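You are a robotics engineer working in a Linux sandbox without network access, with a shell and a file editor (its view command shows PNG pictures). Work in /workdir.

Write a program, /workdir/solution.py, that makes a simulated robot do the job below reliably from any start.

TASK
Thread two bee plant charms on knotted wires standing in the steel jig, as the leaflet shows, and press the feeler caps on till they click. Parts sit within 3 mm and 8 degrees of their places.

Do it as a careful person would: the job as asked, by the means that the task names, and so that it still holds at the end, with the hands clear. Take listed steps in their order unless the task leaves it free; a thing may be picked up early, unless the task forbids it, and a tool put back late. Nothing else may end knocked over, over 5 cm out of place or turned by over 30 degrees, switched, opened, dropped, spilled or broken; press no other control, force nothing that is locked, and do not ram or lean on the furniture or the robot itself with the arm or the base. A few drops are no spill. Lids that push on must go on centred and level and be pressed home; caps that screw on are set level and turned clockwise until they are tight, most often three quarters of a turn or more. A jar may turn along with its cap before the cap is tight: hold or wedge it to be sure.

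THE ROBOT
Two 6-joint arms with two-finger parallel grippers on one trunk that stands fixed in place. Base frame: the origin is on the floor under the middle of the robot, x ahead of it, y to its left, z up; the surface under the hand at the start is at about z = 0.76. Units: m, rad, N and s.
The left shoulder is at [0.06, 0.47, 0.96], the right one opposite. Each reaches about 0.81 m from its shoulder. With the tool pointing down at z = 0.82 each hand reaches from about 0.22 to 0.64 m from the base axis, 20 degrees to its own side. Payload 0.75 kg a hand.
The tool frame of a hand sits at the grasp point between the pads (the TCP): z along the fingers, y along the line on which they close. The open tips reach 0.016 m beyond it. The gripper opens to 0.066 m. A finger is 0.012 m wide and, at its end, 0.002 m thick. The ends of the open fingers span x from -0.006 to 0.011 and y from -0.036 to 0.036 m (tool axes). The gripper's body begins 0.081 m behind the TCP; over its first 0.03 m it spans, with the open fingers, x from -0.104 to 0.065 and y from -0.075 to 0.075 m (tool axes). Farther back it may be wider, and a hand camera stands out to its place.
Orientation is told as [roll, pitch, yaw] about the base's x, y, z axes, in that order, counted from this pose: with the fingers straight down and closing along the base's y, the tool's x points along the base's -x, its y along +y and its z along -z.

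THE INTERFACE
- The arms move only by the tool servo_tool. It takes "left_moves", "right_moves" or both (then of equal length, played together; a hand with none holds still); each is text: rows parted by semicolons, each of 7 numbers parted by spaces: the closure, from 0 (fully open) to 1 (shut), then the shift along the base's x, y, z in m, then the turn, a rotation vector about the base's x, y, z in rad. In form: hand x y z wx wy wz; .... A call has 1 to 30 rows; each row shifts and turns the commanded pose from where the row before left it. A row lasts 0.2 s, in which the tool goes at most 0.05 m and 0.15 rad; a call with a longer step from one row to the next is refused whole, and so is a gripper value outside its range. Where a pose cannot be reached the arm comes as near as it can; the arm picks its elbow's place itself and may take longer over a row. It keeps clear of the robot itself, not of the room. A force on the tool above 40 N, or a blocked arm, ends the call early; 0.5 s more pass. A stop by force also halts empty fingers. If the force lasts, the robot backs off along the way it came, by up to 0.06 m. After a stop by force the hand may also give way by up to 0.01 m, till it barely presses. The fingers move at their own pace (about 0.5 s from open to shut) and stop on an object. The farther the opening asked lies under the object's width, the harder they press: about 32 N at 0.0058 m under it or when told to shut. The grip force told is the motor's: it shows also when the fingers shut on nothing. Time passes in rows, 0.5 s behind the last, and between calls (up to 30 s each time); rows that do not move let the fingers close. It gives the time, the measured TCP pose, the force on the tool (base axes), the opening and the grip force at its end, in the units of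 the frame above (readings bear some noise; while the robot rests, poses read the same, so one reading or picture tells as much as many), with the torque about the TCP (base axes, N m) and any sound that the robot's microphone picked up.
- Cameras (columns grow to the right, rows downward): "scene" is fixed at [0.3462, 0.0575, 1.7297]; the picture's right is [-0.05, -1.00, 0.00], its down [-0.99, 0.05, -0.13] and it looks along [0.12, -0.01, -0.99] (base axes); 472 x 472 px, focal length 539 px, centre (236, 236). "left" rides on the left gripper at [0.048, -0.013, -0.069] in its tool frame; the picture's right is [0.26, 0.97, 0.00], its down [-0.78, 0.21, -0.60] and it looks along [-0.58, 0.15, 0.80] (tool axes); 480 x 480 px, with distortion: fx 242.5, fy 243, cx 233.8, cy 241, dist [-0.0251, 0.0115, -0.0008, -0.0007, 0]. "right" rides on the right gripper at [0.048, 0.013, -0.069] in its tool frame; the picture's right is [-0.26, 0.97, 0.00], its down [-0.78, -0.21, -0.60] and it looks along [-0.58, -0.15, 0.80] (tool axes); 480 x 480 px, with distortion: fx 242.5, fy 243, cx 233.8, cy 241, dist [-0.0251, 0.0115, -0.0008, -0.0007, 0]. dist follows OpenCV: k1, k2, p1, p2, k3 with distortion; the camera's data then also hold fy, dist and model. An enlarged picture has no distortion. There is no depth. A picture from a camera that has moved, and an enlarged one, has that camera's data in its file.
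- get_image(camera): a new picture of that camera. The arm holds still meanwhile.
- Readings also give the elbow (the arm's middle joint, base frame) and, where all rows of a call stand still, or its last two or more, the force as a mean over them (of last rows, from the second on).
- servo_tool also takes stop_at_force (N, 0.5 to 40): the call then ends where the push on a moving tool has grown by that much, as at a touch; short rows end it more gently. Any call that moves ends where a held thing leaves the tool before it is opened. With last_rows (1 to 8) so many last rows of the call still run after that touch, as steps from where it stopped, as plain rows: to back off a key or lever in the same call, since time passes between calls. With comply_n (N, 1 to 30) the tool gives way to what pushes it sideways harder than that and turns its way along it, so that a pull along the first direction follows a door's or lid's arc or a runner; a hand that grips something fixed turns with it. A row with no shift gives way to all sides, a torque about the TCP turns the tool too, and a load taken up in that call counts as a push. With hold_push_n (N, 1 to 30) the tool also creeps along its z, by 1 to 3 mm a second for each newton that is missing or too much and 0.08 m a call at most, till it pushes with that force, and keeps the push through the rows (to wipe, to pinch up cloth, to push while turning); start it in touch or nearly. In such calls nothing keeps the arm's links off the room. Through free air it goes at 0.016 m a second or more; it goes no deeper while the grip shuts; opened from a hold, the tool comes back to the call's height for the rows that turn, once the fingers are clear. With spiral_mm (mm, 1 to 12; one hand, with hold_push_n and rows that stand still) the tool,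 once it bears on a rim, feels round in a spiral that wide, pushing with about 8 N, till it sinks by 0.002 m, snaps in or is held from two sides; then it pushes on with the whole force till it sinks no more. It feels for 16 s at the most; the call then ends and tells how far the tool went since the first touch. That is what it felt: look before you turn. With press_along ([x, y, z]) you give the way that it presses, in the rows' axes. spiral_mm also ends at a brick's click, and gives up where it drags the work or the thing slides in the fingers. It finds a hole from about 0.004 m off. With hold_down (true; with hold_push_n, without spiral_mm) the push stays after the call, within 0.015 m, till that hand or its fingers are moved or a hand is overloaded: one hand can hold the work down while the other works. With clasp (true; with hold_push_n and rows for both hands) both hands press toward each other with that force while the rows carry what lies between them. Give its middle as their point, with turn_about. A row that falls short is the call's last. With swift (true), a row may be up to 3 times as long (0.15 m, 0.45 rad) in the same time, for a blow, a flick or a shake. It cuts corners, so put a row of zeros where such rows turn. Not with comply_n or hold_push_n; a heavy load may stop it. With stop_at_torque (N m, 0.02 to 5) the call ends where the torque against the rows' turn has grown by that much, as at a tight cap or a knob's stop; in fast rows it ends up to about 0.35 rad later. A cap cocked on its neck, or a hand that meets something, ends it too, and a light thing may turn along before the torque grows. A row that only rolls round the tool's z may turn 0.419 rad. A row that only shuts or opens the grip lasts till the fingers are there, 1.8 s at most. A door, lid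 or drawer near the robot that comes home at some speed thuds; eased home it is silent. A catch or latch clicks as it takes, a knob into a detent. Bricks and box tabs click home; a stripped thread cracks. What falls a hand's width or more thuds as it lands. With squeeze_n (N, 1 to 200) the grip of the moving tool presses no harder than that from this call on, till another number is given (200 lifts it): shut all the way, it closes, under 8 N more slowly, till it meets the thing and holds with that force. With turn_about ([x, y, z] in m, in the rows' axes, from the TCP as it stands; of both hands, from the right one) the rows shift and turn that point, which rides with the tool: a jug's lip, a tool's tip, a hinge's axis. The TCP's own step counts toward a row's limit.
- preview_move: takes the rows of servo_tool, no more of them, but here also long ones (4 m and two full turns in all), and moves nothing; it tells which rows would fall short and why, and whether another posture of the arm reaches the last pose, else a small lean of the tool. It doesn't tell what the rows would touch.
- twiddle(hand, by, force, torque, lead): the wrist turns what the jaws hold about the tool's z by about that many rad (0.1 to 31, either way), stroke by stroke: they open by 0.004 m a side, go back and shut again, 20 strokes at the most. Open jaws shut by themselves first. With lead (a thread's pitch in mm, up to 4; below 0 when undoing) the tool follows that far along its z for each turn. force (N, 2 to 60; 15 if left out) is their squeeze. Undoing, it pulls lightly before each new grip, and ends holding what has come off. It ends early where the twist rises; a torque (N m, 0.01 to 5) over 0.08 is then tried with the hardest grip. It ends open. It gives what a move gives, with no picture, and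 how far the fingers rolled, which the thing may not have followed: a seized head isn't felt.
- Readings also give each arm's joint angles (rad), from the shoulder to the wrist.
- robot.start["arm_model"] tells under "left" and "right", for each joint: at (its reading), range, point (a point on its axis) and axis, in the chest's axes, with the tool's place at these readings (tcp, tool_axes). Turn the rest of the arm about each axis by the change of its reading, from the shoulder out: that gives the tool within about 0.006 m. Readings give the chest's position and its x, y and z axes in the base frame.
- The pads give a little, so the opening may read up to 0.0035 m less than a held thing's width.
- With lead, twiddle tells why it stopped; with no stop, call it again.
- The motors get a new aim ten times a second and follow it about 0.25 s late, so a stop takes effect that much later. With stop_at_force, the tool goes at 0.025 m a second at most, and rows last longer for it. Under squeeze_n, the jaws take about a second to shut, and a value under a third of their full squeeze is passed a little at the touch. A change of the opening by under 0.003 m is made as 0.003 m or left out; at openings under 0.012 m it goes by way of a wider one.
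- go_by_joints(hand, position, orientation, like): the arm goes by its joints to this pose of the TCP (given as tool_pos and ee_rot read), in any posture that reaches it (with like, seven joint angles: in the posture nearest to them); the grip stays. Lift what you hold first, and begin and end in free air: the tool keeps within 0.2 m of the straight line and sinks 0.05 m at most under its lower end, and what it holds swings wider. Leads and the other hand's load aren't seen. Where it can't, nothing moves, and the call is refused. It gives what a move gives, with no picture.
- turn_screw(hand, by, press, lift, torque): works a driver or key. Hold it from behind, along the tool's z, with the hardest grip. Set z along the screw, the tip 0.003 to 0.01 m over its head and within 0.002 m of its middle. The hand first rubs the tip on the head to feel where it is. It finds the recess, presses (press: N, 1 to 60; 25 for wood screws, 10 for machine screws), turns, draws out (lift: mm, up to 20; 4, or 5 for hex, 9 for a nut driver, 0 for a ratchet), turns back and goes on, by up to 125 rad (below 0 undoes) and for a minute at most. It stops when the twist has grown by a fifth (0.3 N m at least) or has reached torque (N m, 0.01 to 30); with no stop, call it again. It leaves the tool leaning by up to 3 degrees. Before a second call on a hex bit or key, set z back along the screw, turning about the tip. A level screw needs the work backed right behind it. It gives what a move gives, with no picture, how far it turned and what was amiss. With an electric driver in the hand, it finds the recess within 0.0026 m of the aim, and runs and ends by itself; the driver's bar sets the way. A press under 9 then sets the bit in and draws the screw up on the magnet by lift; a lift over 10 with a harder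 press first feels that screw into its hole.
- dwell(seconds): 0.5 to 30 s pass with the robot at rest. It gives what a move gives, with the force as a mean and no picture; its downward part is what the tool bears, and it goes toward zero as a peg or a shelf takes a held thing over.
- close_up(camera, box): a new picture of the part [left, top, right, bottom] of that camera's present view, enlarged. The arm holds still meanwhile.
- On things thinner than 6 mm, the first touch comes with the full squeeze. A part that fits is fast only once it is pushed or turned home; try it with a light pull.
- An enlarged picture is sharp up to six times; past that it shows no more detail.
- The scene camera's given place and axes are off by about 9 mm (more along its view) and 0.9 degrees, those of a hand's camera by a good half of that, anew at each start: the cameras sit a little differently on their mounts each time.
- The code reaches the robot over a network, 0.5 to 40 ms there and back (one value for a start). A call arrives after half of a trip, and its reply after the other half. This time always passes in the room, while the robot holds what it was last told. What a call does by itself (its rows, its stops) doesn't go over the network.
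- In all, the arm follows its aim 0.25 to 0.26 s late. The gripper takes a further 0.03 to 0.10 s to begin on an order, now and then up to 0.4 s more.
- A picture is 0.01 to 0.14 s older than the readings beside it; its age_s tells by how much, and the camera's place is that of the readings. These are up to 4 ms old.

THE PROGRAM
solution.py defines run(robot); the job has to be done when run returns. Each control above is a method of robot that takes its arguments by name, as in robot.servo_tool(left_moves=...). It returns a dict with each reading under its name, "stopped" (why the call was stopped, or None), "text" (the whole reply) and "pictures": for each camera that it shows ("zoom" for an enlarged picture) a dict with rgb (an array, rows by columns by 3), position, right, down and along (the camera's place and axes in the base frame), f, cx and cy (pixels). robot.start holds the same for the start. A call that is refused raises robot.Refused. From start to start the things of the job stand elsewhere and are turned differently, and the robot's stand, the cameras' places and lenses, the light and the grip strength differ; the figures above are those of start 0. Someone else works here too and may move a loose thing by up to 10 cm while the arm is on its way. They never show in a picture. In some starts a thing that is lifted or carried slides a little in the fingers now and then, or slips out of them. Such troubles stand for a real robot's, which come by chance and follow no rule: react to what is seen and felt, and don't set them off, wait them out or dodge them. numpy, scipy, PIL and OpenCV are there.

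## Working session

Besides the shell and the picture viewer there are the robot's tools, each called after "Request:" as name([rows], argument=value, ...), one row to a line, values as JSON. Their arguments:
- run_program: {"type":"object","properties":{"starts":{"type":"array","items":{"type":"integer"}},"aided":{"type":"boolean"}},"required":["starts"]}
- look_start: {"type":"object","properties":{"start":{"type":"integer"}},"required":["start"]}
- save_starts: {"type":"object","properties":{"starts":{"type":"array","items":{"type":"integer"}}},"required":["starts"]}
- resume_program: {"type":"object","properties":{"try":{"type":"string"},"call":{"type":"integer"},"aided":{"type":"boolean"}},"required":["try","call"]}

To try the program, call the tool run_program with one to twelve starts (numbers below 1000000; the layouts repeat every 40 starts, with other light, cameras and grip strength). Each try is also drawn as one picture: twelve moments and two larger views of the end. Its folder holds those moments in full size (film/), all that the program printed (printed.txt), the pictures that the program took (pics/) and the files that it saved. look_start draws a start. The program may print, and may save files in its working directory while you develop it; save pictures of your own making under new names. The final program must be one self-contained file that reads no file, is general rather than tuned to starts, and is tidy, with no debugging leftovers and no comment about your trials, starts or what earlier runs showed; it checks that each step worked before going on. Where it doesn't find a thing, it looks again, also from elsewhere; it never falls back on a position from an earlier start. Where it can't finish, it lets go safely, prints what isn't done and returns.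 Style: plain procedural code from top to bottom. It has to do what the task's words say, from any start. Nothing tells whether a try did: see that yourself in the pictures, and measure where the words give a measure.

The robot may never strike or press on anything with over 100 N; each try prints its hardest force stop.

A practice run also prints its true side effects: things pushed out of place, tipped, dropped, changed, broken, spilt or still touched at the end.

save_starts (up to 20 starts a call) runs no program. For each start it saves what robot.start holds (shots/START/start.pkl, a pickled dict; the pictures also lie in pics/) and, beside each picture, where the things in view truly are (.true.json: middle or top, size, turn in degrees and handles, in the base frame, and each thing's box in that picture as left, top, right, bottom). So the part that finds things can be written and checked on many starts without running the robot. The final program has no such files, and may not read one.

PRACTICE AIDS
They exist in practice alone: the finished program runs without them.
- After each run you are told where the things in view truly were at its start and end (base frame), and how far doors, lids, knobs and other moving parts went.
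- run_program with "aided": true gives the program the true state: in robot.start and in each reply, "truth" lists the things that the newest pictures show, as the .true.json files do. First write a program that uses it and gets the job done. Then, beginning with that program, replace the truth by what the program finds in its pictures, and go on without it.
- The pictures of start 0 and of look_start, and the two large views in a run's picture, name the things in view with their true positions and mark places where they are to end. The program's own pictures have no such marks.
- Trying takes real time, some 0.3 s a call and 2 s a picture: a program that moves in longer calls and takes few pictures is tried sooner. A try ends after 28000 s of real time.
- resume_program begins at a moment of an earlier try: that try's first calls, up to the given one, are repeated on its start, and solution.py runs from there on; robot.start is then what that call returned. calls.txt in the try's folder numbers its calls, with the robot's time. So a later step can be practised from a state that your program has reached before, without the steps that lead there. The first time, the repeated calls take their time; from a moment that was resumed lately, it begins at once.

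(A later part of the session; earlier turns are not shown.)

```bash
cd /workdir; cat src/35_survey.py src/52_board.py
```

```text
# ---------------------------------------------------------------- finding and inspecting parts

TABLE = np.array([[-160.0, -380.0], [195.0, 380.0]])  # the part of the table that is searched
SURVEY_POSES = ((-130, 90, 250, -10, 0, 0), (-110, 220, 200, -60, -10, -30), (10, 90, 230, -35, 35, -130), (20, 120, 230, -50, 35, 130))


def parts(kind, threaded=False):
    return [thing for thing in STATE["things"] if thing["kind"] == kind and ("hole" in thing) == threaded]


def missing():
    return [kind for kind in ORDER if len(parts(kind)) + len(parts(kind, True)) < 2]


def stack(hole):
    """The wire at a hole of the jig and the parts on it, from the bottom up."""
    return [thing for kind in ORDER for thing in parts(kind, True) if thing["hole"] == hole]


def open_holes(kind):
    return [hole for hole in (0, 1) if len(stack(hole)) == ORDER.index(kind)]


def seat(kind, hole, turn=0.0):
    return STATE["jig"] @ shift([0, HOLES[hole], SEATS[kind]]) @ spin(2, turn)


def lean_through(hole, point):
    """Leans the wire at a hole, with the parts on it, so that it runs through a world point."""
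    foot = carry(seat("wire", hole), (12 - WIRE) * UP)
    axis = nudged(shift(foot), np.r_[np.cross(UP, unit(point - foot)), 0, 0, 0])
    for thing in stack(hole):
        thing["pose"] = axis @ shift((SEATS[thing["kind"]] - foot[2]) * UP) @ spin(2, yaw_of(thing["pose"]))


def middle_of(thing):
    return carry(thing["pose"], dict(wire=np.mean(KNOT), wings=3, cap=5, jig=JIG_TOP).get(thing["kind"], 0) * UP)


def span_of(thing):
    return dict(wire=75, wings=72, cap=40, jig=130).get(thing["kind"], 34) + 2 * thing["doubt"]


def nearer_hand(place):
    return "left" if carry(inverse(ARM["left"]["base"]), place)[1] > 0 else "right"


def free_hand(place):
    """The hand that is to look at a place; the other one goes out of its way."""
    hand = nearer_hand(place)
    hand = OTHER[hand] if ARM[hand]["held"] else hand
    park(OTHER[hand])
    return hand


def look_from_elsewhere(hand, thing, eyes, elevations, facing, span):
    """One more close picture of a thing, from another side than some earlier eyes; none if there is no such place."""
    at = middle_of(thing)
    covered = unit(np.reshape(eyes, (-1, 3)) - at)
    marks = at + ring_places(4, 4) + np.outer([0, 3, -3, 3, -3, 3, -3], UP)
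    placed = place_camera(hand, marks, span_of(thing) * 0.6, (110, 110 + max(span, 110)), elevations,
                          lambda sides: 4 * np.exp(5 * (np.abs(sides @ covered.T) - 1)).sum(1) - sides @ facing, [thing])
    return [look(hand, at, span)] if placed else []


def eyes_of(views):
    return [view["pose"][:3, 3] for view in views]


def tidy_pose(kind, pose):
    """Of the poses that look the same, the one with the part's y level and its z up, or else toward the nearer shoulder."""
    hand = nearer_hand(pose[:3, 3])
    inward = unit(carry(ARM[hand]["base"], SHOULDER * [1, SIDE[hand], 1]) - pose[:3, 3]) * [1, 1, 0]
    if kind in ("body", "collar") and pose[:3, 2] @ (UP + 0.5 * inward) < 0:
        pose = pose @ spin(0, np.pi)
    return pose @ spin(2, np.arctan2(pose[2, 1], pose[2, 0])) if kind in ROUND and abs(pose[2, 2]) < 0.9 else pose


def inspect(thing, kinds=()):
    """Finds the kind and the exact pose of a thing that is within its doubt of where it is thought to be."""
    hand, views = free_hand(thing["pose"][:3, 3]), []
    upright = "hole" in thing or thing["kind"] == "wire"
    elevations, front = ((5, 50), np.array([-1.0, 0, 0])) if upright else ((20, 75), np.zeros(3))
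    for _ in range(2):
        for _ in range(2):
            views += look_from_elsewhere(hand, thing, eyes_of(views), elevations, front, span_of(thing))
        if len(views) < 2:
            return False
        reach = (thing["doubt"] + 2, thing["doubt"] + 2, 3 if upright else 5)
        if thing["kind"] == "wire":
            fit = dict(fit_wire(thing, views[-2:], 6), kind="wire")
        else:
            fit = best_fit(dict(identify(kind, thing["pose"][:3, 3], views[-2:], reach, [thing], upright), kind=kind)
                           for kind in kinds or [thing["kind"]])
        mark(views[-2:], fit["kind"], fit); log("inspect", fit["kind"], show(fit["pose"]), round(fit["score"], 2), fit["scores"], round(fit["evidence"]), fit["pieces"].round())  #DEV
        seen = believed(fit, 35 if upright else 45 if fit["kind"] in ("tail", "collar") else 60)
        if (seen and fit["scores"].min() > 0.5) or (fit["evidence"] < 20 and not upright):
            break
        if not upright:
            thing["pose"] = fit["pose"]
    if not seen:
        return False
    thing.update(kind=fit["kind"], pose=fit["pose"], doubt=0)
    views = views[-2:]
    for extra in range(4 if thing["kind"] == "head" else 0):
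        if fit["pieces"][-2:].sum() > 35:
            break
        facing = -2 * thing["pose"][:3, 0] * (extra % 2 == 0)
        views += look_from_elsewhere(hand, thing, eyes_of(views), (15, 75), facing, span_of(thing))
        fit = identify("head", thing["pose"][:3, 3], views, (2, 2, 2), [thing], upright)
        mark(views, "head", fit); log("  eyes", show(fit["pose"]), round(fit["score"], 2), fit["pieces"].round())  #DEV
        thing["pose"] = fit["pose"]
    thing["pose"] = tidy_pose(thing["kind"], thing["pose"])
    return True


def find_jig():
    """Looks where the jig has got to, and how the wires lean in it."""
    jig, views = dict(kind="jig", pose=STATE["jig"], doubt=10), []
    for wire in parts("wire", True):
        wire["doubt"] = 12
    hand = free_hand(jig["pose"][:3, 3])
    for reach in (8, 20, 45):
        while len(views) < 2 and (more := look_from_elsewhere(hand, jig, eyes_of(views), (35, 75), -UP, 150 + reach)):
            views += more
        fit = fit_jig(views, reach) if views else None
        if fit and shown_by_all(fit, 60) and believed(fit, 100):
            STATE["jig"] = shift(-fit["pose"][2, 3] * UP) @ fit["pose"]
            break
        views = views[1:]
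    for wire in parts("wire", True):
        lean_through(wire["hole"], seat("wire", wire["hole"])[:3, 3])
        wire["doubt"] = 3
    for wire in parts("wire", True):
        inspect(wire)
        lean_through(wire["hole"], wire["pose"][:3, 3])


def seen_in_place(thing, hole):
    """Looks whether a part sits at its place at a hole of the jig. It counts as being there until it is forgotten."""
    thing.update(pose=seat(thing["kind"], hole), hole=hole, doubt=3)
    STATE["things"] = all_but(thing) + [thing]
    if not inspect(thing) or thing["pose"][2, 3] < SEATS[thing["kind"]] - 2.5:
        return False
    if thing["kind"] == "wire":
        lean_through(hole, thing["pose"][:3, 3])
    return True


def odd_pixels(view):
    """How far each pixel differs in brightness and warmth from the bare surface around it, and which surface it shows."""
    eye, size = view["pose"][:3, 3], len(view["rgb"])
    ways = rays(view, np.stack(np.meshgrid(*[np.arange(0.5, size, 2)] * 2), -1))
    solids = screens(view) + [planes_of([*peg, 0] + turned([(0, 5.5), (17, 5.5), (22, 1.5)], 6)) for peg in PEGS]
    tones = np.log(cv2.GaussianBlur(view["rgb"], (0, 0), 0.5) + 10) @ np.float32([[0.33, 0.5], [0.33, 0.5], [0.33, -1]])
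    odd, surfaces = np.zeros_like(tones), np.zeros((size, size))
    for number, height in enumerate((0, MAT_TOP, JIG_TOP), 1):
        points = eye + ways * (height - eye[2]) / np.minimum(ways[..., 2:], -0.05)
        bare = [np.abs(carry(inverse(STATE["table"]), points)[..., :2] - TABLE.mean(0)) < np.ptp(TABLE, axis=0) / 2, np.abs(points[..., :2]) < MAT,
                np.abs(carry(inverse(STATE["jig"]), points)[..., :2]) < JIG - 2][number - 1].all(-1)
        if bare.any():
            shaded = gaps(points[bare], np.zeros(1), bench()[number:]) < 5
            bare[bare] = ~shaded & ~hidden(eye, points[bare] + 0.2 * UP, solids).any(1)
        bare = cv2.erode(cv2.resize(np.float32(bare), (size, size), interpolation=cv2.INTER_NEAREST), np.ones((3, 3)))
        weight = bare
        for blur, slack in ((30, 0.3), (16, 0.15), (9, 0.1)):
            usual = cv2.GaussianBlur(tones * weight[..., None], (0, 0), blur) / (cv2.GaussianBlur(weight, (0, 0), blur)[..., None] + 1e-9)
            weight = bare / (1 + (length(tones - usual) / slack) ** 2) ** 2
        odd, surfaces = odd + (tones - usual) * bare[..., None], np.where(bare, number, surfaces)
    return odd, surfaces


def survey_map(views):
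    """A grid of places just over the bench, and at each how much the views show there: anything, warm colour, black."""
    grid = np.stack(np.meshgrid(*[np.arange(low, high, 2.0) for low, high in TABLE.T], [6.0], indexing="ij"), -1)[:, :, 0]
    grid = carry(STATE["table"], grid)
    on_jig = (np.abs(carry(inverse(STATE["jig"]), grid)[..., :2]) < JIG).all(-1)
    grid[..., 2] += np.where(on_jig, JIG_TOP, (np.abs(grid[..., :2]) < BOARD).all(-1) * MAT_TOP)
    votes = np.zeros((*on_jig.shape, 4))
    for view in views:
        odd, surfaces = odd_pixels(view)
        unlike_shade = np.where(surfaces == 2, odd.max(-1), length(odd))
        signs = np.dstack([np.clip(unlike_shade / 0.15 - 1, 0, 1), odd[..., 1] > 0.6, (odd[..., 0] < -0.7) & (odd[..., 1] < 0.6), surfaces > 0])
        pixels, depth = project(view, grid), carry(inverse(view["pose"]), grid)[..., 2]
        weight = in_picture(view, pixels) * (depth > 50) * np.minimum(250 / length(grid - view["pose"][:3, 3]), 1) ** 2
        for high in (False, True):
            shown = cv2.GaussianBlur(np.float32(signs * ((surfaces == 3) == high)[..., None]), (0, 0), 1.2)
            votes += sample(shown, pixels) * (weight * (on_jig == high))[..., None]
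    votes = cv2.GaussianBlur(votes, (0, 0), 1.5)
    return grid, votes[..., :3] / (votes[..., 3:] + 0.03 * len(views))


def survey_views():
    """Whole pictures of the bench from both hands, each time from somewhat different places."""
    views = []
    for hand in HANDS:
        park(OTHER[hand])
        shape_fingers(hand, 66)
        for row in SURVEY_POSES:
            if travel(hand, posture(hand, *RNG.normal(row, [12, 12, 5, 8, 3, 8]))):
                views.append(look(hand))
    return views


def survey(views):
    """Looks closely at the likeliest places in some whole pictures until no part is missing."""
    grid, votes = survey_map(views)
    strength = votes.sum(-1) * np.where((grid[..., 0] < 135) & (np.abs(grid[..., 1]) < 290), 1, 0.3)
    peaks = np.argwhere((strength == cv2.dilate(strength, np.ones((9, 9)))) & (strength > 0.22))
    keep_map(grid, votes)  #DEV
    for row, column in sorted(peaks, key=lambda peak: -strength[tuple(peak)])[:22]:
        place, (_, warm, black) = grid[row, column], votes[row, column]
        if not missing() or any(length(load_balls(thing["kind"], thing["pose"])[:, :3] - place).min() < 9 for thing in STATE["things"]):
            continue
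        log("candidate", place, votes[row, column])  #DEV
        groups = [("body", "cap", "collar", "tail")] if warm > 0.15 else [("head", "tail"), ("wings",)][::1 if black > 0.25 else -1]
        for kinds in groups:
            kinds = [kind for kind in kinds if kind in missing() or kind in ("body", "cap", "head")]
            thing = dict(kind=(kinds or ["wings"])[-1], pose=shift(place), doubt=6)
            for _ in range(3 if "wings" in kinds else 0):
                weight = (length(grid - thing["pose"][:3, 3]) < 28) * np.clip(votes[..., 0] - 0.1 - votes[..., 1], 1e-6, 0.3)
                thing.update(pose=shift(np.tensordot(weight, grid) / weight.sum()), doubt=16)
            if set(kinds) & set(missing()) and inspect(thing, kinds):
                STATE["things"] = [other for other in STATE["things"] if length(other["pose"][:3, 3] - thing["pose"][:3, 3]) > 5] + [thing]
                break


def find_parts(kind):
    """Makes sure that the loose parts of a kind are known exactly, and searches the bench for any that are gone."""
    for attempt in range(4):
        for thing in parts(kind):
            if (thing["doubt"] or len(parts(kind)) + len(parts(kind, True)) > 2) and not inspect(thing):
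                forget(thing)
        for hole in open_holes(kind) if attempt == 2 else ():
            if kind in missing() and not seen_in_place(thing := dict(kind=kind), hole):
                forget(thing)
        if kind not in missing():
            break
        survey(survey_views())
    return parts(kind)


# ---------------------------------------------------------------- sliding the board away from parts at its rim

SLIDE = 28.0  # the board stays within this distance of where it was found


def on_table(thing):
    return (np.abs(thing["pose"][:2, 3]) > BOARD).any()


def rim_gap(kind, pose):
    """How far a part on the table is from the board's rim."""
    balls = load_balls(kind, pose)
    return ((np.abs(balls[:, :2]) - BOARD).max(1) - balls[:, 3]).min()


def shift_world(change):
    """Notes that all but the board and its load has moved, as seen from the board. Its rim shoves parts that it meets."""
    STATE["table"] = change @ STATE["table"]
    for hand in HANDS:
        ARM[hand]["base"] = change @ ARM[hand]["base"]
    for thing in STATE["things"]:
        pose, shoved = thing["pose"].copy(), 0
        if on_table(thing):
            back, least = unit(pose[:3, 3] - carry(change, pose[:3, 3])), min(rim_gap(thing["kind"], pose), 0)
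            pose = change @ pose
            while rim_gap(thing["kind"], pose) < least - 1 and shoved < 2 * SLIDE:
                pose, shoved = shift(back) @ pose, shoved + 1
        thing.update(pose=pose, shoved=shoved)


def level_change(start, end):
    """The level motion that takes one pose to another."""
    turn = spin(2, twist_between(start, end)[2])
    return shift((end[:3, 3] - carry(turn, start[:3, 3])) * [1, 1, 0]) @ turn


def block_grip(way, side):
    """The best hold on one of the board's blocks for drawing it along a way, on a given side if possible: cost, hand, tool pose."""
    x, y, heading, lean, roll, block = (column.ravel() for column in np.meshgrid(
        [-6, -3, 0], [-6, 0, 6], [0, 90, -90], np.arange(0, 61, 10), [0, 180], [0, 1]))
    usable = np.where(heading == 0, y == 0, x == 0)
    places = np.c_[BLOCKS[block] + np.c_[x, y], np.full(len(x), BLOCK_TOP - 10)]
    tools = (pointing(places, heading, lean, roll) @ shift(-PAD))[usable]
    options = []
    for hand in HANDS:
        costs = reach_cost(hand, tools, np.full(len(tools), 34), surroundings(STATE["things"]), (0, 12, 35), (1.5, 5))
        costs += strain(joints_for(hand, shift(way) @ tools)) + (tools[:, 1, 3] * side < 0)
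        options.append((costs.min(), hand, tools[costs.argmin()]))
    return min(options, key=lambda option: option[0])


def drag(hand, way):
    """Draws what the fingers hold slowly along a way, with no more than a moderate force."""
    arm, goal = ARM[hand], tool_pose(hand)[:3, 3] + way
    for _ in range(25):
        left = goal - tool_pose(hand)[:3, 3]
        log("   drag", left, round(np.degrees(yaw_of(tool_pose(hand))), 1), STATE["reply"][hand + "_force"], STATE["reply"][hand + "_torque"], arm["opening"])  #DEV
        if left @ unit(way) < 2 or length(STATE["reply"][hand + "_force"]) > 32:
            break
        aim = solve_joints(hand, shift(4 * unit(left) @ arm["base"][:3, :3]) @ links(hand, arm["aim"])[2])
        if np.isnan(aim).any() or not send_aims(hand, np.linspace(arm["aim"], aim, 5)[1:]):
            break
    relax(hand)


def slide_board(way, side):
    """Slides the board along a way by one of its blocks and finds it anew. False if no hand gets there."""
    cost, hand, tool = block_grip(way, side)
    log("SLIDE", way, hand, round(cost, 1), carry(tool, PAD), "tool z", tool[:3, 2], "x", tool[:3, 0])  #DEV
    if not np.isfinite(cost):
        return False
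    park(OTHER[hand])
    shape_fingers(hand, 34)
    if not travel(hand, joints_for(hand, shift(35 * UP) @ tool)):
        return False
    straight(hand, shift(18 * UP) @ tool)
    glide(hand, PAD, carry(tool, PAD), 4, 1.5, -UP)
    set_fingers(hand, 0)
    before, joints, things, table = tool_pose(hand), ARM[hand]["joints"], STATE["things"], STATE["table"]
    log("  block", carry(before, PAD), ARM[hand]["opening"])  #DEV
    if 18 < ARM[hand]["opening"] < 25:
        drag(hand, way)
    STATE["things"] = [dict(thing) for thing in things]
    shift_world(level_change(tool_pose(hand), before))
    log("  provisional", show(inverse(STATE["table"])))  #DEV
    set_fingers(hand, 36)
    withdraw(hand)
    calibrate_arms()
    change = level_change(before, tool_pose(hand, joints))
    STATE.update(things=things, table=table)
    for each in HANDS:
        ARM[each]["base"] = inverse(change) @ ARM[each]["base"]
    shift_world(change)
    log("  slid", show(inverse(STATE["table"])), [(thing["kind"], thing["shoved"]) for thing in things if thing["shoved"]])  #DEV
    for thing in things:
        thing["doubt"] = max(thing["doubt"], 2 + 3 * on_table(thing) + 5 * (thing["shoved"] > 0)) * ("hole" not in thing)
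    return True
```

```bash
cd /workdir; cat src/50_handle.py src/60_run.py src/dev_hooks.py src/dev_run.py; cat dev/exp_slide.py
```

```text
# ---------------------------------------------------------------- taking parts, laying them down and pushing them

def move_off(hand, way, careful):
    """Shifts the tool along a way, the first part of it in small steps."""
    start = tool_pose(hand)
    if pushed(hand, 4):
        relax(hand)
    glide(hand, PAD, carry(start, PAD) + careful * unit(way), 4, 2, way)
    straight(hand, shift(way) @ start)


def withdraw(hand):
    """Takes the fingers away from what lies between them, along the freest line."""
    tool, steps = tool_pose(hand), np.array([2.0, 4, 7, 10, 14, 19, 25, 32, 42])
    ways = unit(np.vstack([UP, RNG.normal(0, 0.5, (200, 3)) + unit(UP - tool[:3, 2])]))
    joints = joints_for(hand, shift(ways[:, None] * steps[:, None]) @ tool)
    room, usable = np.full(joints.shape[:2], -3.0), ~np.isnan(joints[..., 0])
    if usable.any():
        room[usable] = clearance(hand, joints[usable], ARM[hand]["opening"], obstacles(hand, anywhere=0))
    best = (np.exp(-room / 2).sum(1) - 0.2 * ways[:, 2]).argmin()
    log("  withdraw", ways[best], room[best])  #DEV
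    move_off(hand, steps[-1] * ways[best], 14)


def let_go(hand, rest):
    """Opens the fingers and withdraws them from a part that then comes to a resting pose."""
    arm, thing = ARM[hand], ARM[hand]["held"]
    if pushed(hand, 3):
        relax(hand)
    arm["held"] = None
    set_fingers(hand, arm["opening"] + (12 if 14 < arm["opening"] < 30 else 9))
    if thing:
        thing.update(pose=rest, doubt=0)
    withdraw(hand)


def own_view(hand, thing):
    """A picture of a thing at the fingers, from the camera that rides with them."""
    return look(hand, middle_of(thing), span_of(thing), 0.02)


def still_there(hand, thing, reach):
    """Corrects the pose of a thing by the camera of the hand that reaches for it. False if it has moved."""
    fit = refit(thing, [own_view(hand, thing)], reach, 0.03)
    if believed(fit, 8):
        sight = unit(middle_of(thing) - camera_pose(hand)[:3, 3])
        thing["pose"] = shift(sight * ((middle_of(thing) - middle_of(dict(thing, pose=fit["pose"]))) @ sight)) @ fit["pose"]
    return borne_out(fit, 0.48)


def reach_for(hand, thing, grip):
    """Brings the open fingers around a thing. False if it has moved or they don't get there."""
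    def tool(height):
        return shift(height * away) @ thing["pose"] @ inverse(grip)

    away = unit((thing["pose"] @ inverse(grip))[:3, 2] * [-1, -1, -0.5]) if thing["kind"] == "wire" else UP
    if not travel(hand, joints_for(hand, tool(lifts_of(thing)[-1]))) or not still_there(hand, thing, 2.5):
        return False
    straight(hand, tool(lifts_of(thing)[-1] - 15))
    for allowed in (1.4, 1.8, 2.4):
        glide(hand, PAD, carry(tool(9), PAD), 4, 2, -away)
        if not still_there(hand, thing, 1.5):
            return False
        glide(hand, PAD, carry(tool(0), PAD), 3, 0.8, -away)
        miss = carry(inverse(tool_pose(hand)) @ tool(0), PAD) - PAD
        log("  at grip", miss, STATE["reply"][hand + "_force"])  #DEV
        if length(miss) < allowed:
            return True
        if pushed(hand, 4):
            relax(hand)
        glide(hand, PAD, carry(tool(15), PAD), 4, 2, away)
    return False


def grasp(hand, thing, picks, number):
    """Shuts the fingers on a thing with one of the grips that were weighed for it. False if they don't hold it."""
    kind, arm = thing["kind"], ARM[hand]
    grip, opening = picks[hand][1][number], picks[hand][2][number]
    log("grasp", kind, hand, show(thing["pose"]), "width", GRIPS[kind]["width"][number], "open", opening, "cost", picks[hand][0][number].round(1), "tool z", (thing["pose"] @ inverse(grip))[:3, 2], "x", (thing["pose"] @ inverse(grip))[:3, 0])  #DEV
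    park(OTHER[hand])
    shape_fingers(hand, opening)
    if reach_for(hand, thing, grip):
        set_fingers(hand, 0, dict(wings=12, cap=200).get(kind, 15))
        log("  shut", arm["opening"], STATE["reply"][hand + "_finger_force"])  #DEV
        if -4 < arm["opening"] - GRIPS[kind]["width"][number] < 2.5:
            held = inverse(tool_pose(hand)) @ thing["pose"]
            held[1, 3] = grip[1, 3]
            thing.update(grip=held, width=arm["opening"], free=GRIPS[kind]["free"][number])
            arm["held"] = thing
            return True
        set_fingers(hand, opening)
    if length(carry(tool_pose(hand), PAD) - middle_of(thing)) < 60:
        withdraw(hand)
    thing.update(doubt=6, failed=thing.get("failed", []) + [thing["pose"] @ inverse(grip)])
    return False


def take(hand, thing, picks, number):
    """Picks a loose part up. False if it isn't in the hand afterwards."""
    place = thing["pose"]
    if not grasp(hand, thing, picks, number):
        return False
    move_off(hand, lifts_of(thing)[-1] * UP, 28 if thing["kind"] == "wire" else 12)
    if not ARM[hand]["held"]:
        STATE["things"].append(dict(thing, pose=place, doubt=6, failed=thing.get("failed", []) + [tool_pose(hand)]))
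    return ARM[hand]["held"] is thing


def regard_as(hand, pose):
    """Takes the held part to be at a world pose."""
    ARM[hand]["held"].update(pose=pose, grip=inverse(tool_pose(hand)) @ pose)


def hold_out(hand, thing):
    """Holds a part out between the arms: a wire upright, a bead with its mouth toward the other hand."""
    wanted = -UP if thing["kind"] == "wire" else unit([-0.3, -SIDE[hand], 0.3])
    tools = frame(Rotation.from_quat(RNG.normal(size=(3000, 4))).as_matrix(), carry(ARM[hand]["base"], [425, 0, 960])) @ shift(-PAD)
    joints = joints_for(hand, tools)
    cost = 0.3 * effort(hand, joints) + 4 * (tools @ thing["grip"])[:, :3, 2] @ wanted + SIDE[hand] * tools[:, 1, 2]
    return any(travel(hand, joints[choice]) for choice in np.argsort(cost)[:16:4])


def watching_span(thing):
    """How wide a picture has to be to show a held part and the fingers."""
    return max(span_of(thing) + 14, thing["width"] + 45, 56)


def study(hand, thing):
    """Finds exactly how a part sits in the fingers, with the cameras of both hands. False if that stays in doubt."""
    kind, views = thing["kind"], []
    if not (park(OTHER[hand]) and hold_out(hand, thing) and ARM[hand]["held"]):
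        return False
    elevations, facing = ((-20, 35), np.zeros(3)) if kind == "wire" else ((-30, 75), -2 * thing["pose"][:3, 2])
    for _ in range(2):
        eyes = [camera_pose(hand)[:3, 3], carry(tool_pose(hand), -100 * UP)] + eyes_of(views)
        views += [aligned(view, hand) for view in look_from_elsewhere(OTHER[hand], thing, eyes, elevations, facing, watching_span(thing))]
    views.append(own_view(hand, thing))
    if not ARM[hand]["held"]:
        return False
    pivot, fits = tool_pose(hand) @ shift(PAD), []
    for pitch in np.radians([0, 25, -25, 50, -50, 75, -75, 100, -100]):
        pose = pivot @ spin(1, pitch) @ inverse(pivot) @ thing["pose"]
        for flip in (0, np.pi)[:1 + (kind == "head")]:
            fits.append(refit(thing, views, 3, 0.25, pose @ spin(0, flip)))
        fit = best_fit(fits)
        if believed(fit, 40) and borne_out(fit, 0.5):
            break
    log("  studied", show(fit["pose"]), twist_between(thing["grip"], inverse(tool_pose(hand)) @ fit["pose"]) * [57, 57, 57, 1, 1, 1], fit["scores"], round(fit["evidence"]), fit["pieces"].round())  #DEV
    if believed(fit, 40):
        regard_as(hand, fit["pose"])
    return believed(fit, 40) and len(views) > 1


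def lay_down(hand, hole):
    """Lays the held part on a free spot, turned so that it is easily taken again and threaded at a hole."""
    thing = ARM[hand]["held"]
    plan, turns = plan_relays(thing, hole), spin(2, TURNS[:None if thing["kind"] in ROUND else 1])
    as_held = pointing(np.zeros(3), np.arange(-90, 91, 15), 25) @ thing["grip"]
    as_held[:, :3, 3] = (1 - min(load_balls(thing["kind"], frame(as_held[0, :3, :3])) @ [0, 0, 1, -1])) * UP
    poses = np.vstack([(plan["poses"][:, None] @ turns).reshape(-1, 4, 4), as_held, shift(3 * UP) @ as_held])
    onward = np.repeat(np.minimum(plan["from_rest"], 20), len(turns), 1)
    onward = np.pad(onward, ((0, 0), (0, 2 * len(as_held))), constant_values=25)
    rests, _, costs = lay_costs(hand, thing, plan["spots"], poses, present_grip(thing), np.where(onward[0] < 25, 0.35, 1)[:, None], 2.7)
    costs = costs + onward[:, rests] + 3 * np.abs((poses[rests] @ inverse(thing["grip"]))[:, 2, 1])
    park(OTHER[hand])
    for choice in np.argsort(costs, None)[:24:3]:
        spot, number = np.unravel_index(choice, costs.shape)
        rest = shift(plan["spots"][spot]) @ poses[rests[number]]
        log("lay down", show(rest), costs[spot, number].round(1))  #DEV
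        if np.isfinite(costs[spot, number]) and travel(hand, joints_for(hand, shift(35 * UP) @ rest @ inverse(thing["grip"]))):
            straight(hand, shift(14 * UP) @ rest @ inverse(thing["grip"]))
            glide(hand, thing["grip"][:3, 3], rest[:3, 3] - 0.8 * UP, 3, 0.7, -UP)
            log("  laid", show(thing["pose"]), STATE["reply"][hand + "_force"])  #DEV
            let_go(hand, rest)
            thing.update(doubt=6, failed=[])
            break
    return not ARM[hand]["held"]


def pushed_poses(thing, tools, ways, stroke):
    """Where strokes of the shut fingers along level ways would leave a part."""
    balls, fingers = SHAPES[thing["kind"]]["balls"], np.array(finger_balls(0))[:42]
    poses, rows = np.tile(thing["pose"], (len(tools), 1, 1)), np.arange(len(tools))
    gyration = np.mean(length(balls[:, :3]) ** 2) + 20
    for step in np.arange(1, stroke + 1):
        centres = carry(poses, balls[:, :3])
        apart = centres[:, :, None] - carry(shift(step * ways) @ tools, fingers[:, :3])[:, None]
        depth = (balls[:, 3:] + fingers[:, 3] - length(apart)).reshape(len(tools), -1)
        touched, finger = np.divmod(depth.argmax(1), len(fingers))
        normal = unit(unit(apart[rows, touched, finger] * [1, 1, 0]) + 0.3 * ways)
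        lever = np.cross(centres[rows, touched] - poses[:, :3, 3], normal)[:, 2]
        slide = np.maximum(depth.max(1), 0) / (1 + lever ** 2 / gyration)
        poses = frame(spin(2, slide * lever / gyration)[:, :3, :3] @ poses[:, :3, :3], poses[:, :3, 3] + slide[:, None] * normal)
    return poses


def plan_pushes(hand, thing, others, stroke, count=12000):
    """Random strokes of the shut fingers that would bring a part into the open: cost, tool at the start, way, and its new pose."""
    balls, draw = load_balls(thing["kind"], thing["pose"]), lambda low, high: RNG.uniform(low, high, count)
    floor = MAT_TOP * (np.abs(thing["pose"][:2, 3]) < BOARD).all()
    ways, aims = spin(2, draw(-np.pi, np.pi))[:, :3, 0], balls[RNG.integers(len(balls), size=count)]
    starts = aims[:, :3] - ways * (aims[:, 3] + draw(2, 9))[:, None] + RNG.normal(0, 3, (count, 3))
    starts[:, 2] = floor + draw(1.5, 5)
    tools = pointing(starts, draw(-130, 70) * SIDE[hand], draw(0, 50), draw(-180, 180)) @ shift([-PAD[0], 0, -TIP])
    costs, things = np.zeros(count), surroundings(others)
    for run, lifts, around in ((0, lifts_of(thing), np.vstack([things, thing_boxes(thing)])), (stroke / 2, (0,), things), (stroke, (0, 12, 35), things)):
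        usable = np.isfinite(costs)
        costs[usable] += reach_cost(hand, shift(run * ways[usable]) @ tools[usable], np.zeros(usable.sum()), around, lifts) / 2
    best = np.argsort(costs)[:min(400, np.isfinite(costs).sum())]
    if len(best) == 0:
        return []
    poses = pushed_poses(thing, tools[best], ways[best], stroke)
    walls = np.delete(things, [0, 1][:1 + (floor > 0)], 0)
    before = gaps(balls[:, :3], balls[:, 3], walls, 18)
    room = gaps(carry(poses, SHAPES[thing["kind"]]["balls"][:, :3]), balls[:, 3], walls, 18)
    moved = length(carry(inverse(thing["pose"]) @ poses, SHAPES[thing["kind"]]["balls"][:, :3]) - SHAPES[thing["kind"]]["balls"][:, :3]).mean(1)
    usable = (room.min(1) > min(before.min(), 0) - 1.5) & (moved > 3)
    costs = costs[best] - 0.4 * (room.mean(1) - before.mean()) - 0.05 * moved
    return [(costs[k], hand, tools[best[k]], ways[best[k]] * stroke, poses[k]) for k in np.argsort(costs) if usable[k]]


def least_pick_cost(thing, others):
    return min(pick_cost(hand, thing, others)[0].min() for hand in HANDS)


def choose_push(thing):
    """The stroke after which a part is most easily taken; None if there is none."""
    others, unlike = all_but(thing), []
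    for push in sorted((push for hand in HANDS for stroke in (12, 24) for push in plan_pushes(hand, thing, others, stroke)), key=lambda push: push[0]):
        if len(unlike) < 6 and all(np.abs((push[4] - other[4])[:3] * [20, 20, 20, 1]).max() > 6 for other in unlike):
            unlike.append(push)
    return min(unlike, key=lambda push: push[0] + min(least_pick_cost(dict(thing, pose=push[4]), others), 6), default=None)


def push_free(thing):
    """Pushes a part that no grip reaches a little way into the open. False if that can't be done either."""
    push = choose_push(thing)
    if push is None:
        return False
    _, hand, tool, way, pose = push
    log("push", thing["kind"], hand, show(thing["pose"]), "->", show(pose), "from", carry(tool, PAD), "way", way, "tool z", tool[:3, 2], "y", tool[:3, 1], round(push[0], 1))  #DEV
    park(OTHER[hand])
    shape_fingers(hand, 0, 15)
    grip, tip = inverse(tool) @ thing["pose"], np.array([PAD[0], 0, TIP])
    if reach_for(hand, thing, grip):
        glide(hand, tip, carry(thing["pose"] @ inverse(grip), tip) + way, 3, 1.5, way)
        log("  pushed to", carry(tool_pose(hand), tip), STATE["reply"][hand + "_force"])  #DEV
        thing["pose"] = pose
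    withdraw(hand)
    thing["doubt"] = 10
    return True


# ---------------------------------------------------------------- the job

NAMES = dict(wire="wire", tail="tail bead", body="body bead", collar="collar bead", wings="pair of wings", head="head bead", cap="feeler cap")
AWKWARD = 3.5  # the cost from which a grip is too narrow or strained to count on


def prepare():
    """Calibrates both arms on the board and finds the parts. False if the board isn't seen well enough."""
    views = calibrate_arms()
    if not views:
        return False
    for side in (1, -1):
        for kind, place in (("wire", [*BLOCKS[0], 133.3]), ("tail", [-50, 105, 20.3]), ("collar", [-50, 155, 19.5])):
            STATE["things"].append(dict(kind=kind, pose=shift(np.multiply(place, [1, side, 1])), doubt=2))
    survey(views)
    for kind in missing():
        find_parts(kind)
    return True


def cost_when_due(thing):
    """The cost of taking a loose part at its step, when the wires stand in the jig with the earlier parts on them."""
    earlier = ORDER[:ORDER.index(thing["kind"])]
    stacks = [dict(kind=kind, pose=seat(kind, hole)) for kind in earlier for hole in (0, 1)]
    return least_pick_cost(thing, stacks + [other for other in all_but(thing) if other["kind"] not in earlier])


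def outlook(thing):
    """The least cost of taking a loose part now, when the first wire has gone to the jig, or at its own step."""
    stages = [all_but(thing)]
    for wire in parts("wire") if len(parts("wire")) == 2 else ():
        stages += [[other for other in stages[0] if other is not wire] + [dict(kind="wire", pose=seat("wire", hole))] for hole in (0, 1)]
    return min([cost_when_due(thing)] + [least_pick_cost(thing, others) for others in stages])


def slide_cost(thing, way):
    """The outlook for a part after the board has slid along a way, with a surcharge for what its rim would shove."""
    things = STATE["things"]
    copies = STATE["things"] = [dict(other) for other in things]
    shift_world(shift(-way))
    (copy,) = (copy for copy, other in zip(copies, things) if other is thing)
    cost = min(outlook(copy), 7) - 0.12 * min(rim_gap(copy["kind"], copy["pose"]), 20)
    cost += sum(other["shoved"] * (0.06 if other["kind"] == "body" else 0.02) for other in copies)
    STATE["things"] = []
    shift_world(shift(way))
    STATE["things"] = things
    return cost


def slide_away(thing):
    """Slides the board if that makes a part on it or beside it much easier to take. True if it has."""
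    if rim_gap(thing["kind"], thing["pose"]) > 20:
        return False
    ways = np.vstack([np.zeros(3), carry(STATE["table"], np.vstack([np.zeros(3), turned([(0, SLIDE)], 8)]))])
    costs = [slide_cost(thing, way) + 1.2 * (length(way) > 0) for way in ways]
    log("slides", thing["kind"], np.round(costs, 1))  #DEV
    return np.argmin(costs) > 0 and slide_board(ways[np.argmin(costs)], thing["pose"][1, 3])


def fetch_hemmed_in():
    """Moves those loose parts into the open that would be out of reach once both wires stand in the jig."""
    for kind in ("body", "wings", "head", "cap"):
        for attempt in range(6):
            for thing in find_parts(kind):
                if thing.get("judged") is not thing["pose"]:
                    thing.update(judged=thing["pose"], hemmed=cost_when_due(thing) > AWKWARD, stuck=False)
            hemmed = [thing for thing in parts(kind) if thing["hemmed"] and not thing["stuck"]]
            if not hemmed:
                break
            thing = hemmed[0]
            picks = {hand: pick_cost(hand, thing, all_but(thing)) for hand in HANDS}
            cost, hand, number = best_pick(picks, dict.fromkeys(HANDS, 0))
            log("HEMMED", kind, show(thing["pose"]), cost)  #DEV
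            if cost > AWKWARD + attempt and slide_away(thing):
                continue
            later = cost > AWKWARD and outlook(thing) < min(cost - 1, AWKWARD + 2)
            if not later and cost > AWKWARD + 2 + attempt and push_free(thing):
                continue
            if later or not np.isfinite(cost):
                thing["stuck"] = True
            elif take(hand, thing, picks, number):
                study(hand, thing)
                if ARM[hand]["held"] and not lay_down(hand, int(hand == "right")):
                    return False
    for thing in STATE["things"]:
        thing["stuck"] = False
    return True


def hindrance(wire, hole):
    """How hard the parts that are still hemmed in would be to take with this wire standing at this hole."""
    after = all_but(wire) + [dict(kind="wire", pose=seat("wire", hole))]
    return sum(min(least_pick_cost(thing, [other for other in after if other is not thing]), 10)
               for thing in STATE["things"] if thing.get("hemmed"))


def choose_next(kind, plans):
    """Which loose part of a kind goes to which hole next: cost, hand, grip's number, part, hole, and all grips' costs."""
    options = []
    for thing in parts(kind):
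        picks = {hand: pick_cost(hand, thing, all_but(thing)) for hand in HANDS}
        for hole in open_holes(kind):
            if hole not in plans:
                plans[hole] = plan_relays(thing, hole)["from_grip"]
            options.append((*best_pick(picks, plans[hole]), thing, hole, picks))

    def total(option):
        rest = [other[0] for other in options if other[3] is not option[3] and other[4] != option[4]]
        extra = hindrance(option[3], option[4]) if kind == "wire" and rest else 0
        return 1.05 * min(option[0], 40) + min(rest + [20]) + extra

    log("options", [(round(option[0], 1), option[1], option[3]["pose"][:2, 3].round(), option[4]) for option in options])  #DEV
    return min(options, key=total)


def add_part(kind):
    """Gets one more part of a kind to its place. False if it can't."""
    done, plans = len(parts(kind, True)), {}
    for attempt in range(12):
        if not find_parts(kind) or len(parts(kind, True)) > done:
            break
        cost, hand, number, thing, hole, picks = choose_next(kind, plans)
        excess = (picks[hand][0][number] if np.isfinite(cost) else cost) - AWKWARD - attempt
        if kind != "wire" and ((excess > 0 and slide_away(thing)) or (excess > 2 and push_free(thing))):
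            continue
        if not np.isfinite(cost):
            thing["doubt"] = 2
        elif take(hand, thing, picks, number):
            for _ in range(6 if kind == "wire" else 2):
                if not ARM[hand]["held"] or not study(hand, thing):
                    continue
                (cost,), (turn,) = thread_cost(hand, thing, hole, present_grip(thing), 1.5)
                log("direct", cost)  #DEV
                if cost > 4 + attempt + 9 * (kind == "wire") or thread(hand, thing, hole, turn):
                    break
            if ARM[hand]["held"] and (kind == "wire" or not lay_down(hand, hole)):
                break
        if len(parts(kind, True)) > done:
            break
    return len(parts(kind, True)) > done


def set_right(kind):
    """Corrects the threaded parts of a kind where they don't sit as they should. True if any had to be touched."""
    touched = False
    for _ in range(3):
        for thing in parts(kind, True):
            if fault_of(thing):
                reseat(thing)
                touched = True
    return touched


def assemble():
    """The leaflet's steps in their order, each for both charms. Ends early at a step that can't be done."""
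    for kind in ORDER:
        for _ in range(4):
            if len(parts(kind, True)) < 2:
                log("=====", kind, len(parts(kind, True)), round(time.process_time()))  #DEV
                if (kind == "wire" and not fetch_hemmed_in()) or not add_part(kind):
                    return
                set_right(kind)
        if len(parts(kind, True)) < 2:
            return
    for _ in range(3):
        touched = False
        for kind in ("cap", "wings", "head"):
            for thing in parts(kind, True):
                thing["doubt"] = 1
                inspect(thing)
            touched |= set_right(kind)
        if not touched:
            break


def stand_back():
    """Sets down what a hand still holds and takes both hands clear."""
    for hand in HANDS:
        if ARM[hand]["held"]:
            lay_down(hand, 0)
    for hand in HANDS * 2:
        park(hand)


def report():
    faults = ["%d of 2 are in place: %s" % (len(parts(kind, True)), NAMES[kind]) for kind in ORDER if len(parts(kind, True)) < 2]
    faults += ["a %s %s" % (NAMES[thing["kind"]], fault_of(thing, 8, 3)) for thing in stack(0) + stack(1) if fault_of(thing, 8, 3)]
    print("Not done: " + "; ".join(faults) if faults else "Both charms are threaded and their caps have clicked on.")


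def run(robot):
    wake(robot)
    try:
        if prepare():
            assemble()
        else:
            print("The board was not seen well enough to start.")
    except robot.Refused as refusal:
        print("The robot refused a call:", refusal)
    stand_back()
    report()
import pickle, time
np.set_printoptions(precision=2, suppress=True, linewidth=200, legacy="1.25")
TRACE, VIEWS, LOGF = [], [], []
def log(*a):
    LOGF.append("%6.1f v%d " % (STATE["reply"]["clock"] if "reply" in STATE else 0, len(VIEWS)) + " ".join(str(x) for x in a))
    open("log.txt", "w").write("\n".join(LOGF) + "\n")
def keep(view, **more):
    v = dict(view, slopes=None, rgb=cv2.imencode(".png", np.uint8(view["rgb"]))[1], clock=STATE["reply"]["clock"], **more)
    v["cal"] = {h: {k: ARM[h][k] for k in ("base", "offsets", "mount")} for h in HANDS}
    view["n"] = v["n"] = len(VIEWS)
    VIEWS.append(v)
def dump(**more):
    pickle.dump(dict(views=VIEWS, trace=TRACE, arm=ARM, state={k: v for k, v in STATE.items() if k not in ("robot", "reply")}, **more), open("dump.pkl", "wb"))

def note(hand, reply):
    import re
    if reply["stopped"]: log("STOPPED", hand, reply["stopped"])
    new = set(reply) - STATE.setdefault("keys", set(reply)); STATE["keys"] |= new
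    if new: log("KEYS", {k: reply[k] for k in new})
    m = re.findall(r"[^.\n]*(?:click|thud|sound|hear|short)[^.\n]*", reply["text"])
    if m: log("TEXT", m)
def show(pose):
    return "%s yaw %.1f tilt %.1f" % (pose[:3, 3], np.degrees(np.arctan2(pose[1, 0], pose[0, 0])), np.degrees(np.arccos(np.clip(pose[2, 2], -1, 1))))
def mark(views, kind, fit):
    for v, o in zip(views, fit["offsets"]):
        if "n" in v: VIEWS[v["n"]].setdefault("marks", []).append((kind, fit["pose"], o + (v["centre"] - VIEWS[v["n"]]["centre"]) / scale_at(v, fit["pose"][:3, 3]), fit["score"]))
def realign(view, pose):
    VIEWS[view["n"]]["pose"] = pose
def keep_map(grid, votes):
    STATE["maps"] = STATE.get("maps", 0) + 1
    cv2.imwrite("map%d.png" % STATE["maps"], np.uint8(np.clip(votes[..., [2, 0, 1]] * 300, 0, 255)))
main = run
def run(robot):
    try:
        main(robot)
        for hole in (0, 1):
            for t in stack(hole): log("END", t["kind"], show(t["pose"]))
        log("cpu", time.process_time())
    except Exception:
        import traceback; log(traceback.format_exc()); raise
    finally:
        for t in STATE["things"]: t.pop("views", None)
        dump()

def run(robot):
    wake(robot)
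    try:
        if prepare():
            for k in range(2):
                log("=====", "wire", k)
                if not fetch_hemmed_in(): break
                if k == 0 and any(t.get("hemmed") for t in STATE["things"]):
                    add_part("wire")
                else:
                    break
            for t in STATE["things"]:
                if t["kind"] in ("body", "wings", "head", "cap"): log("END", t["kind"], show(t["pose"]), round(cost_when_due(t), 1))
        stand_back()
    except Exception:
        import traceback; log(traceback.format_exc()); raise
    finally:
        dump()
```

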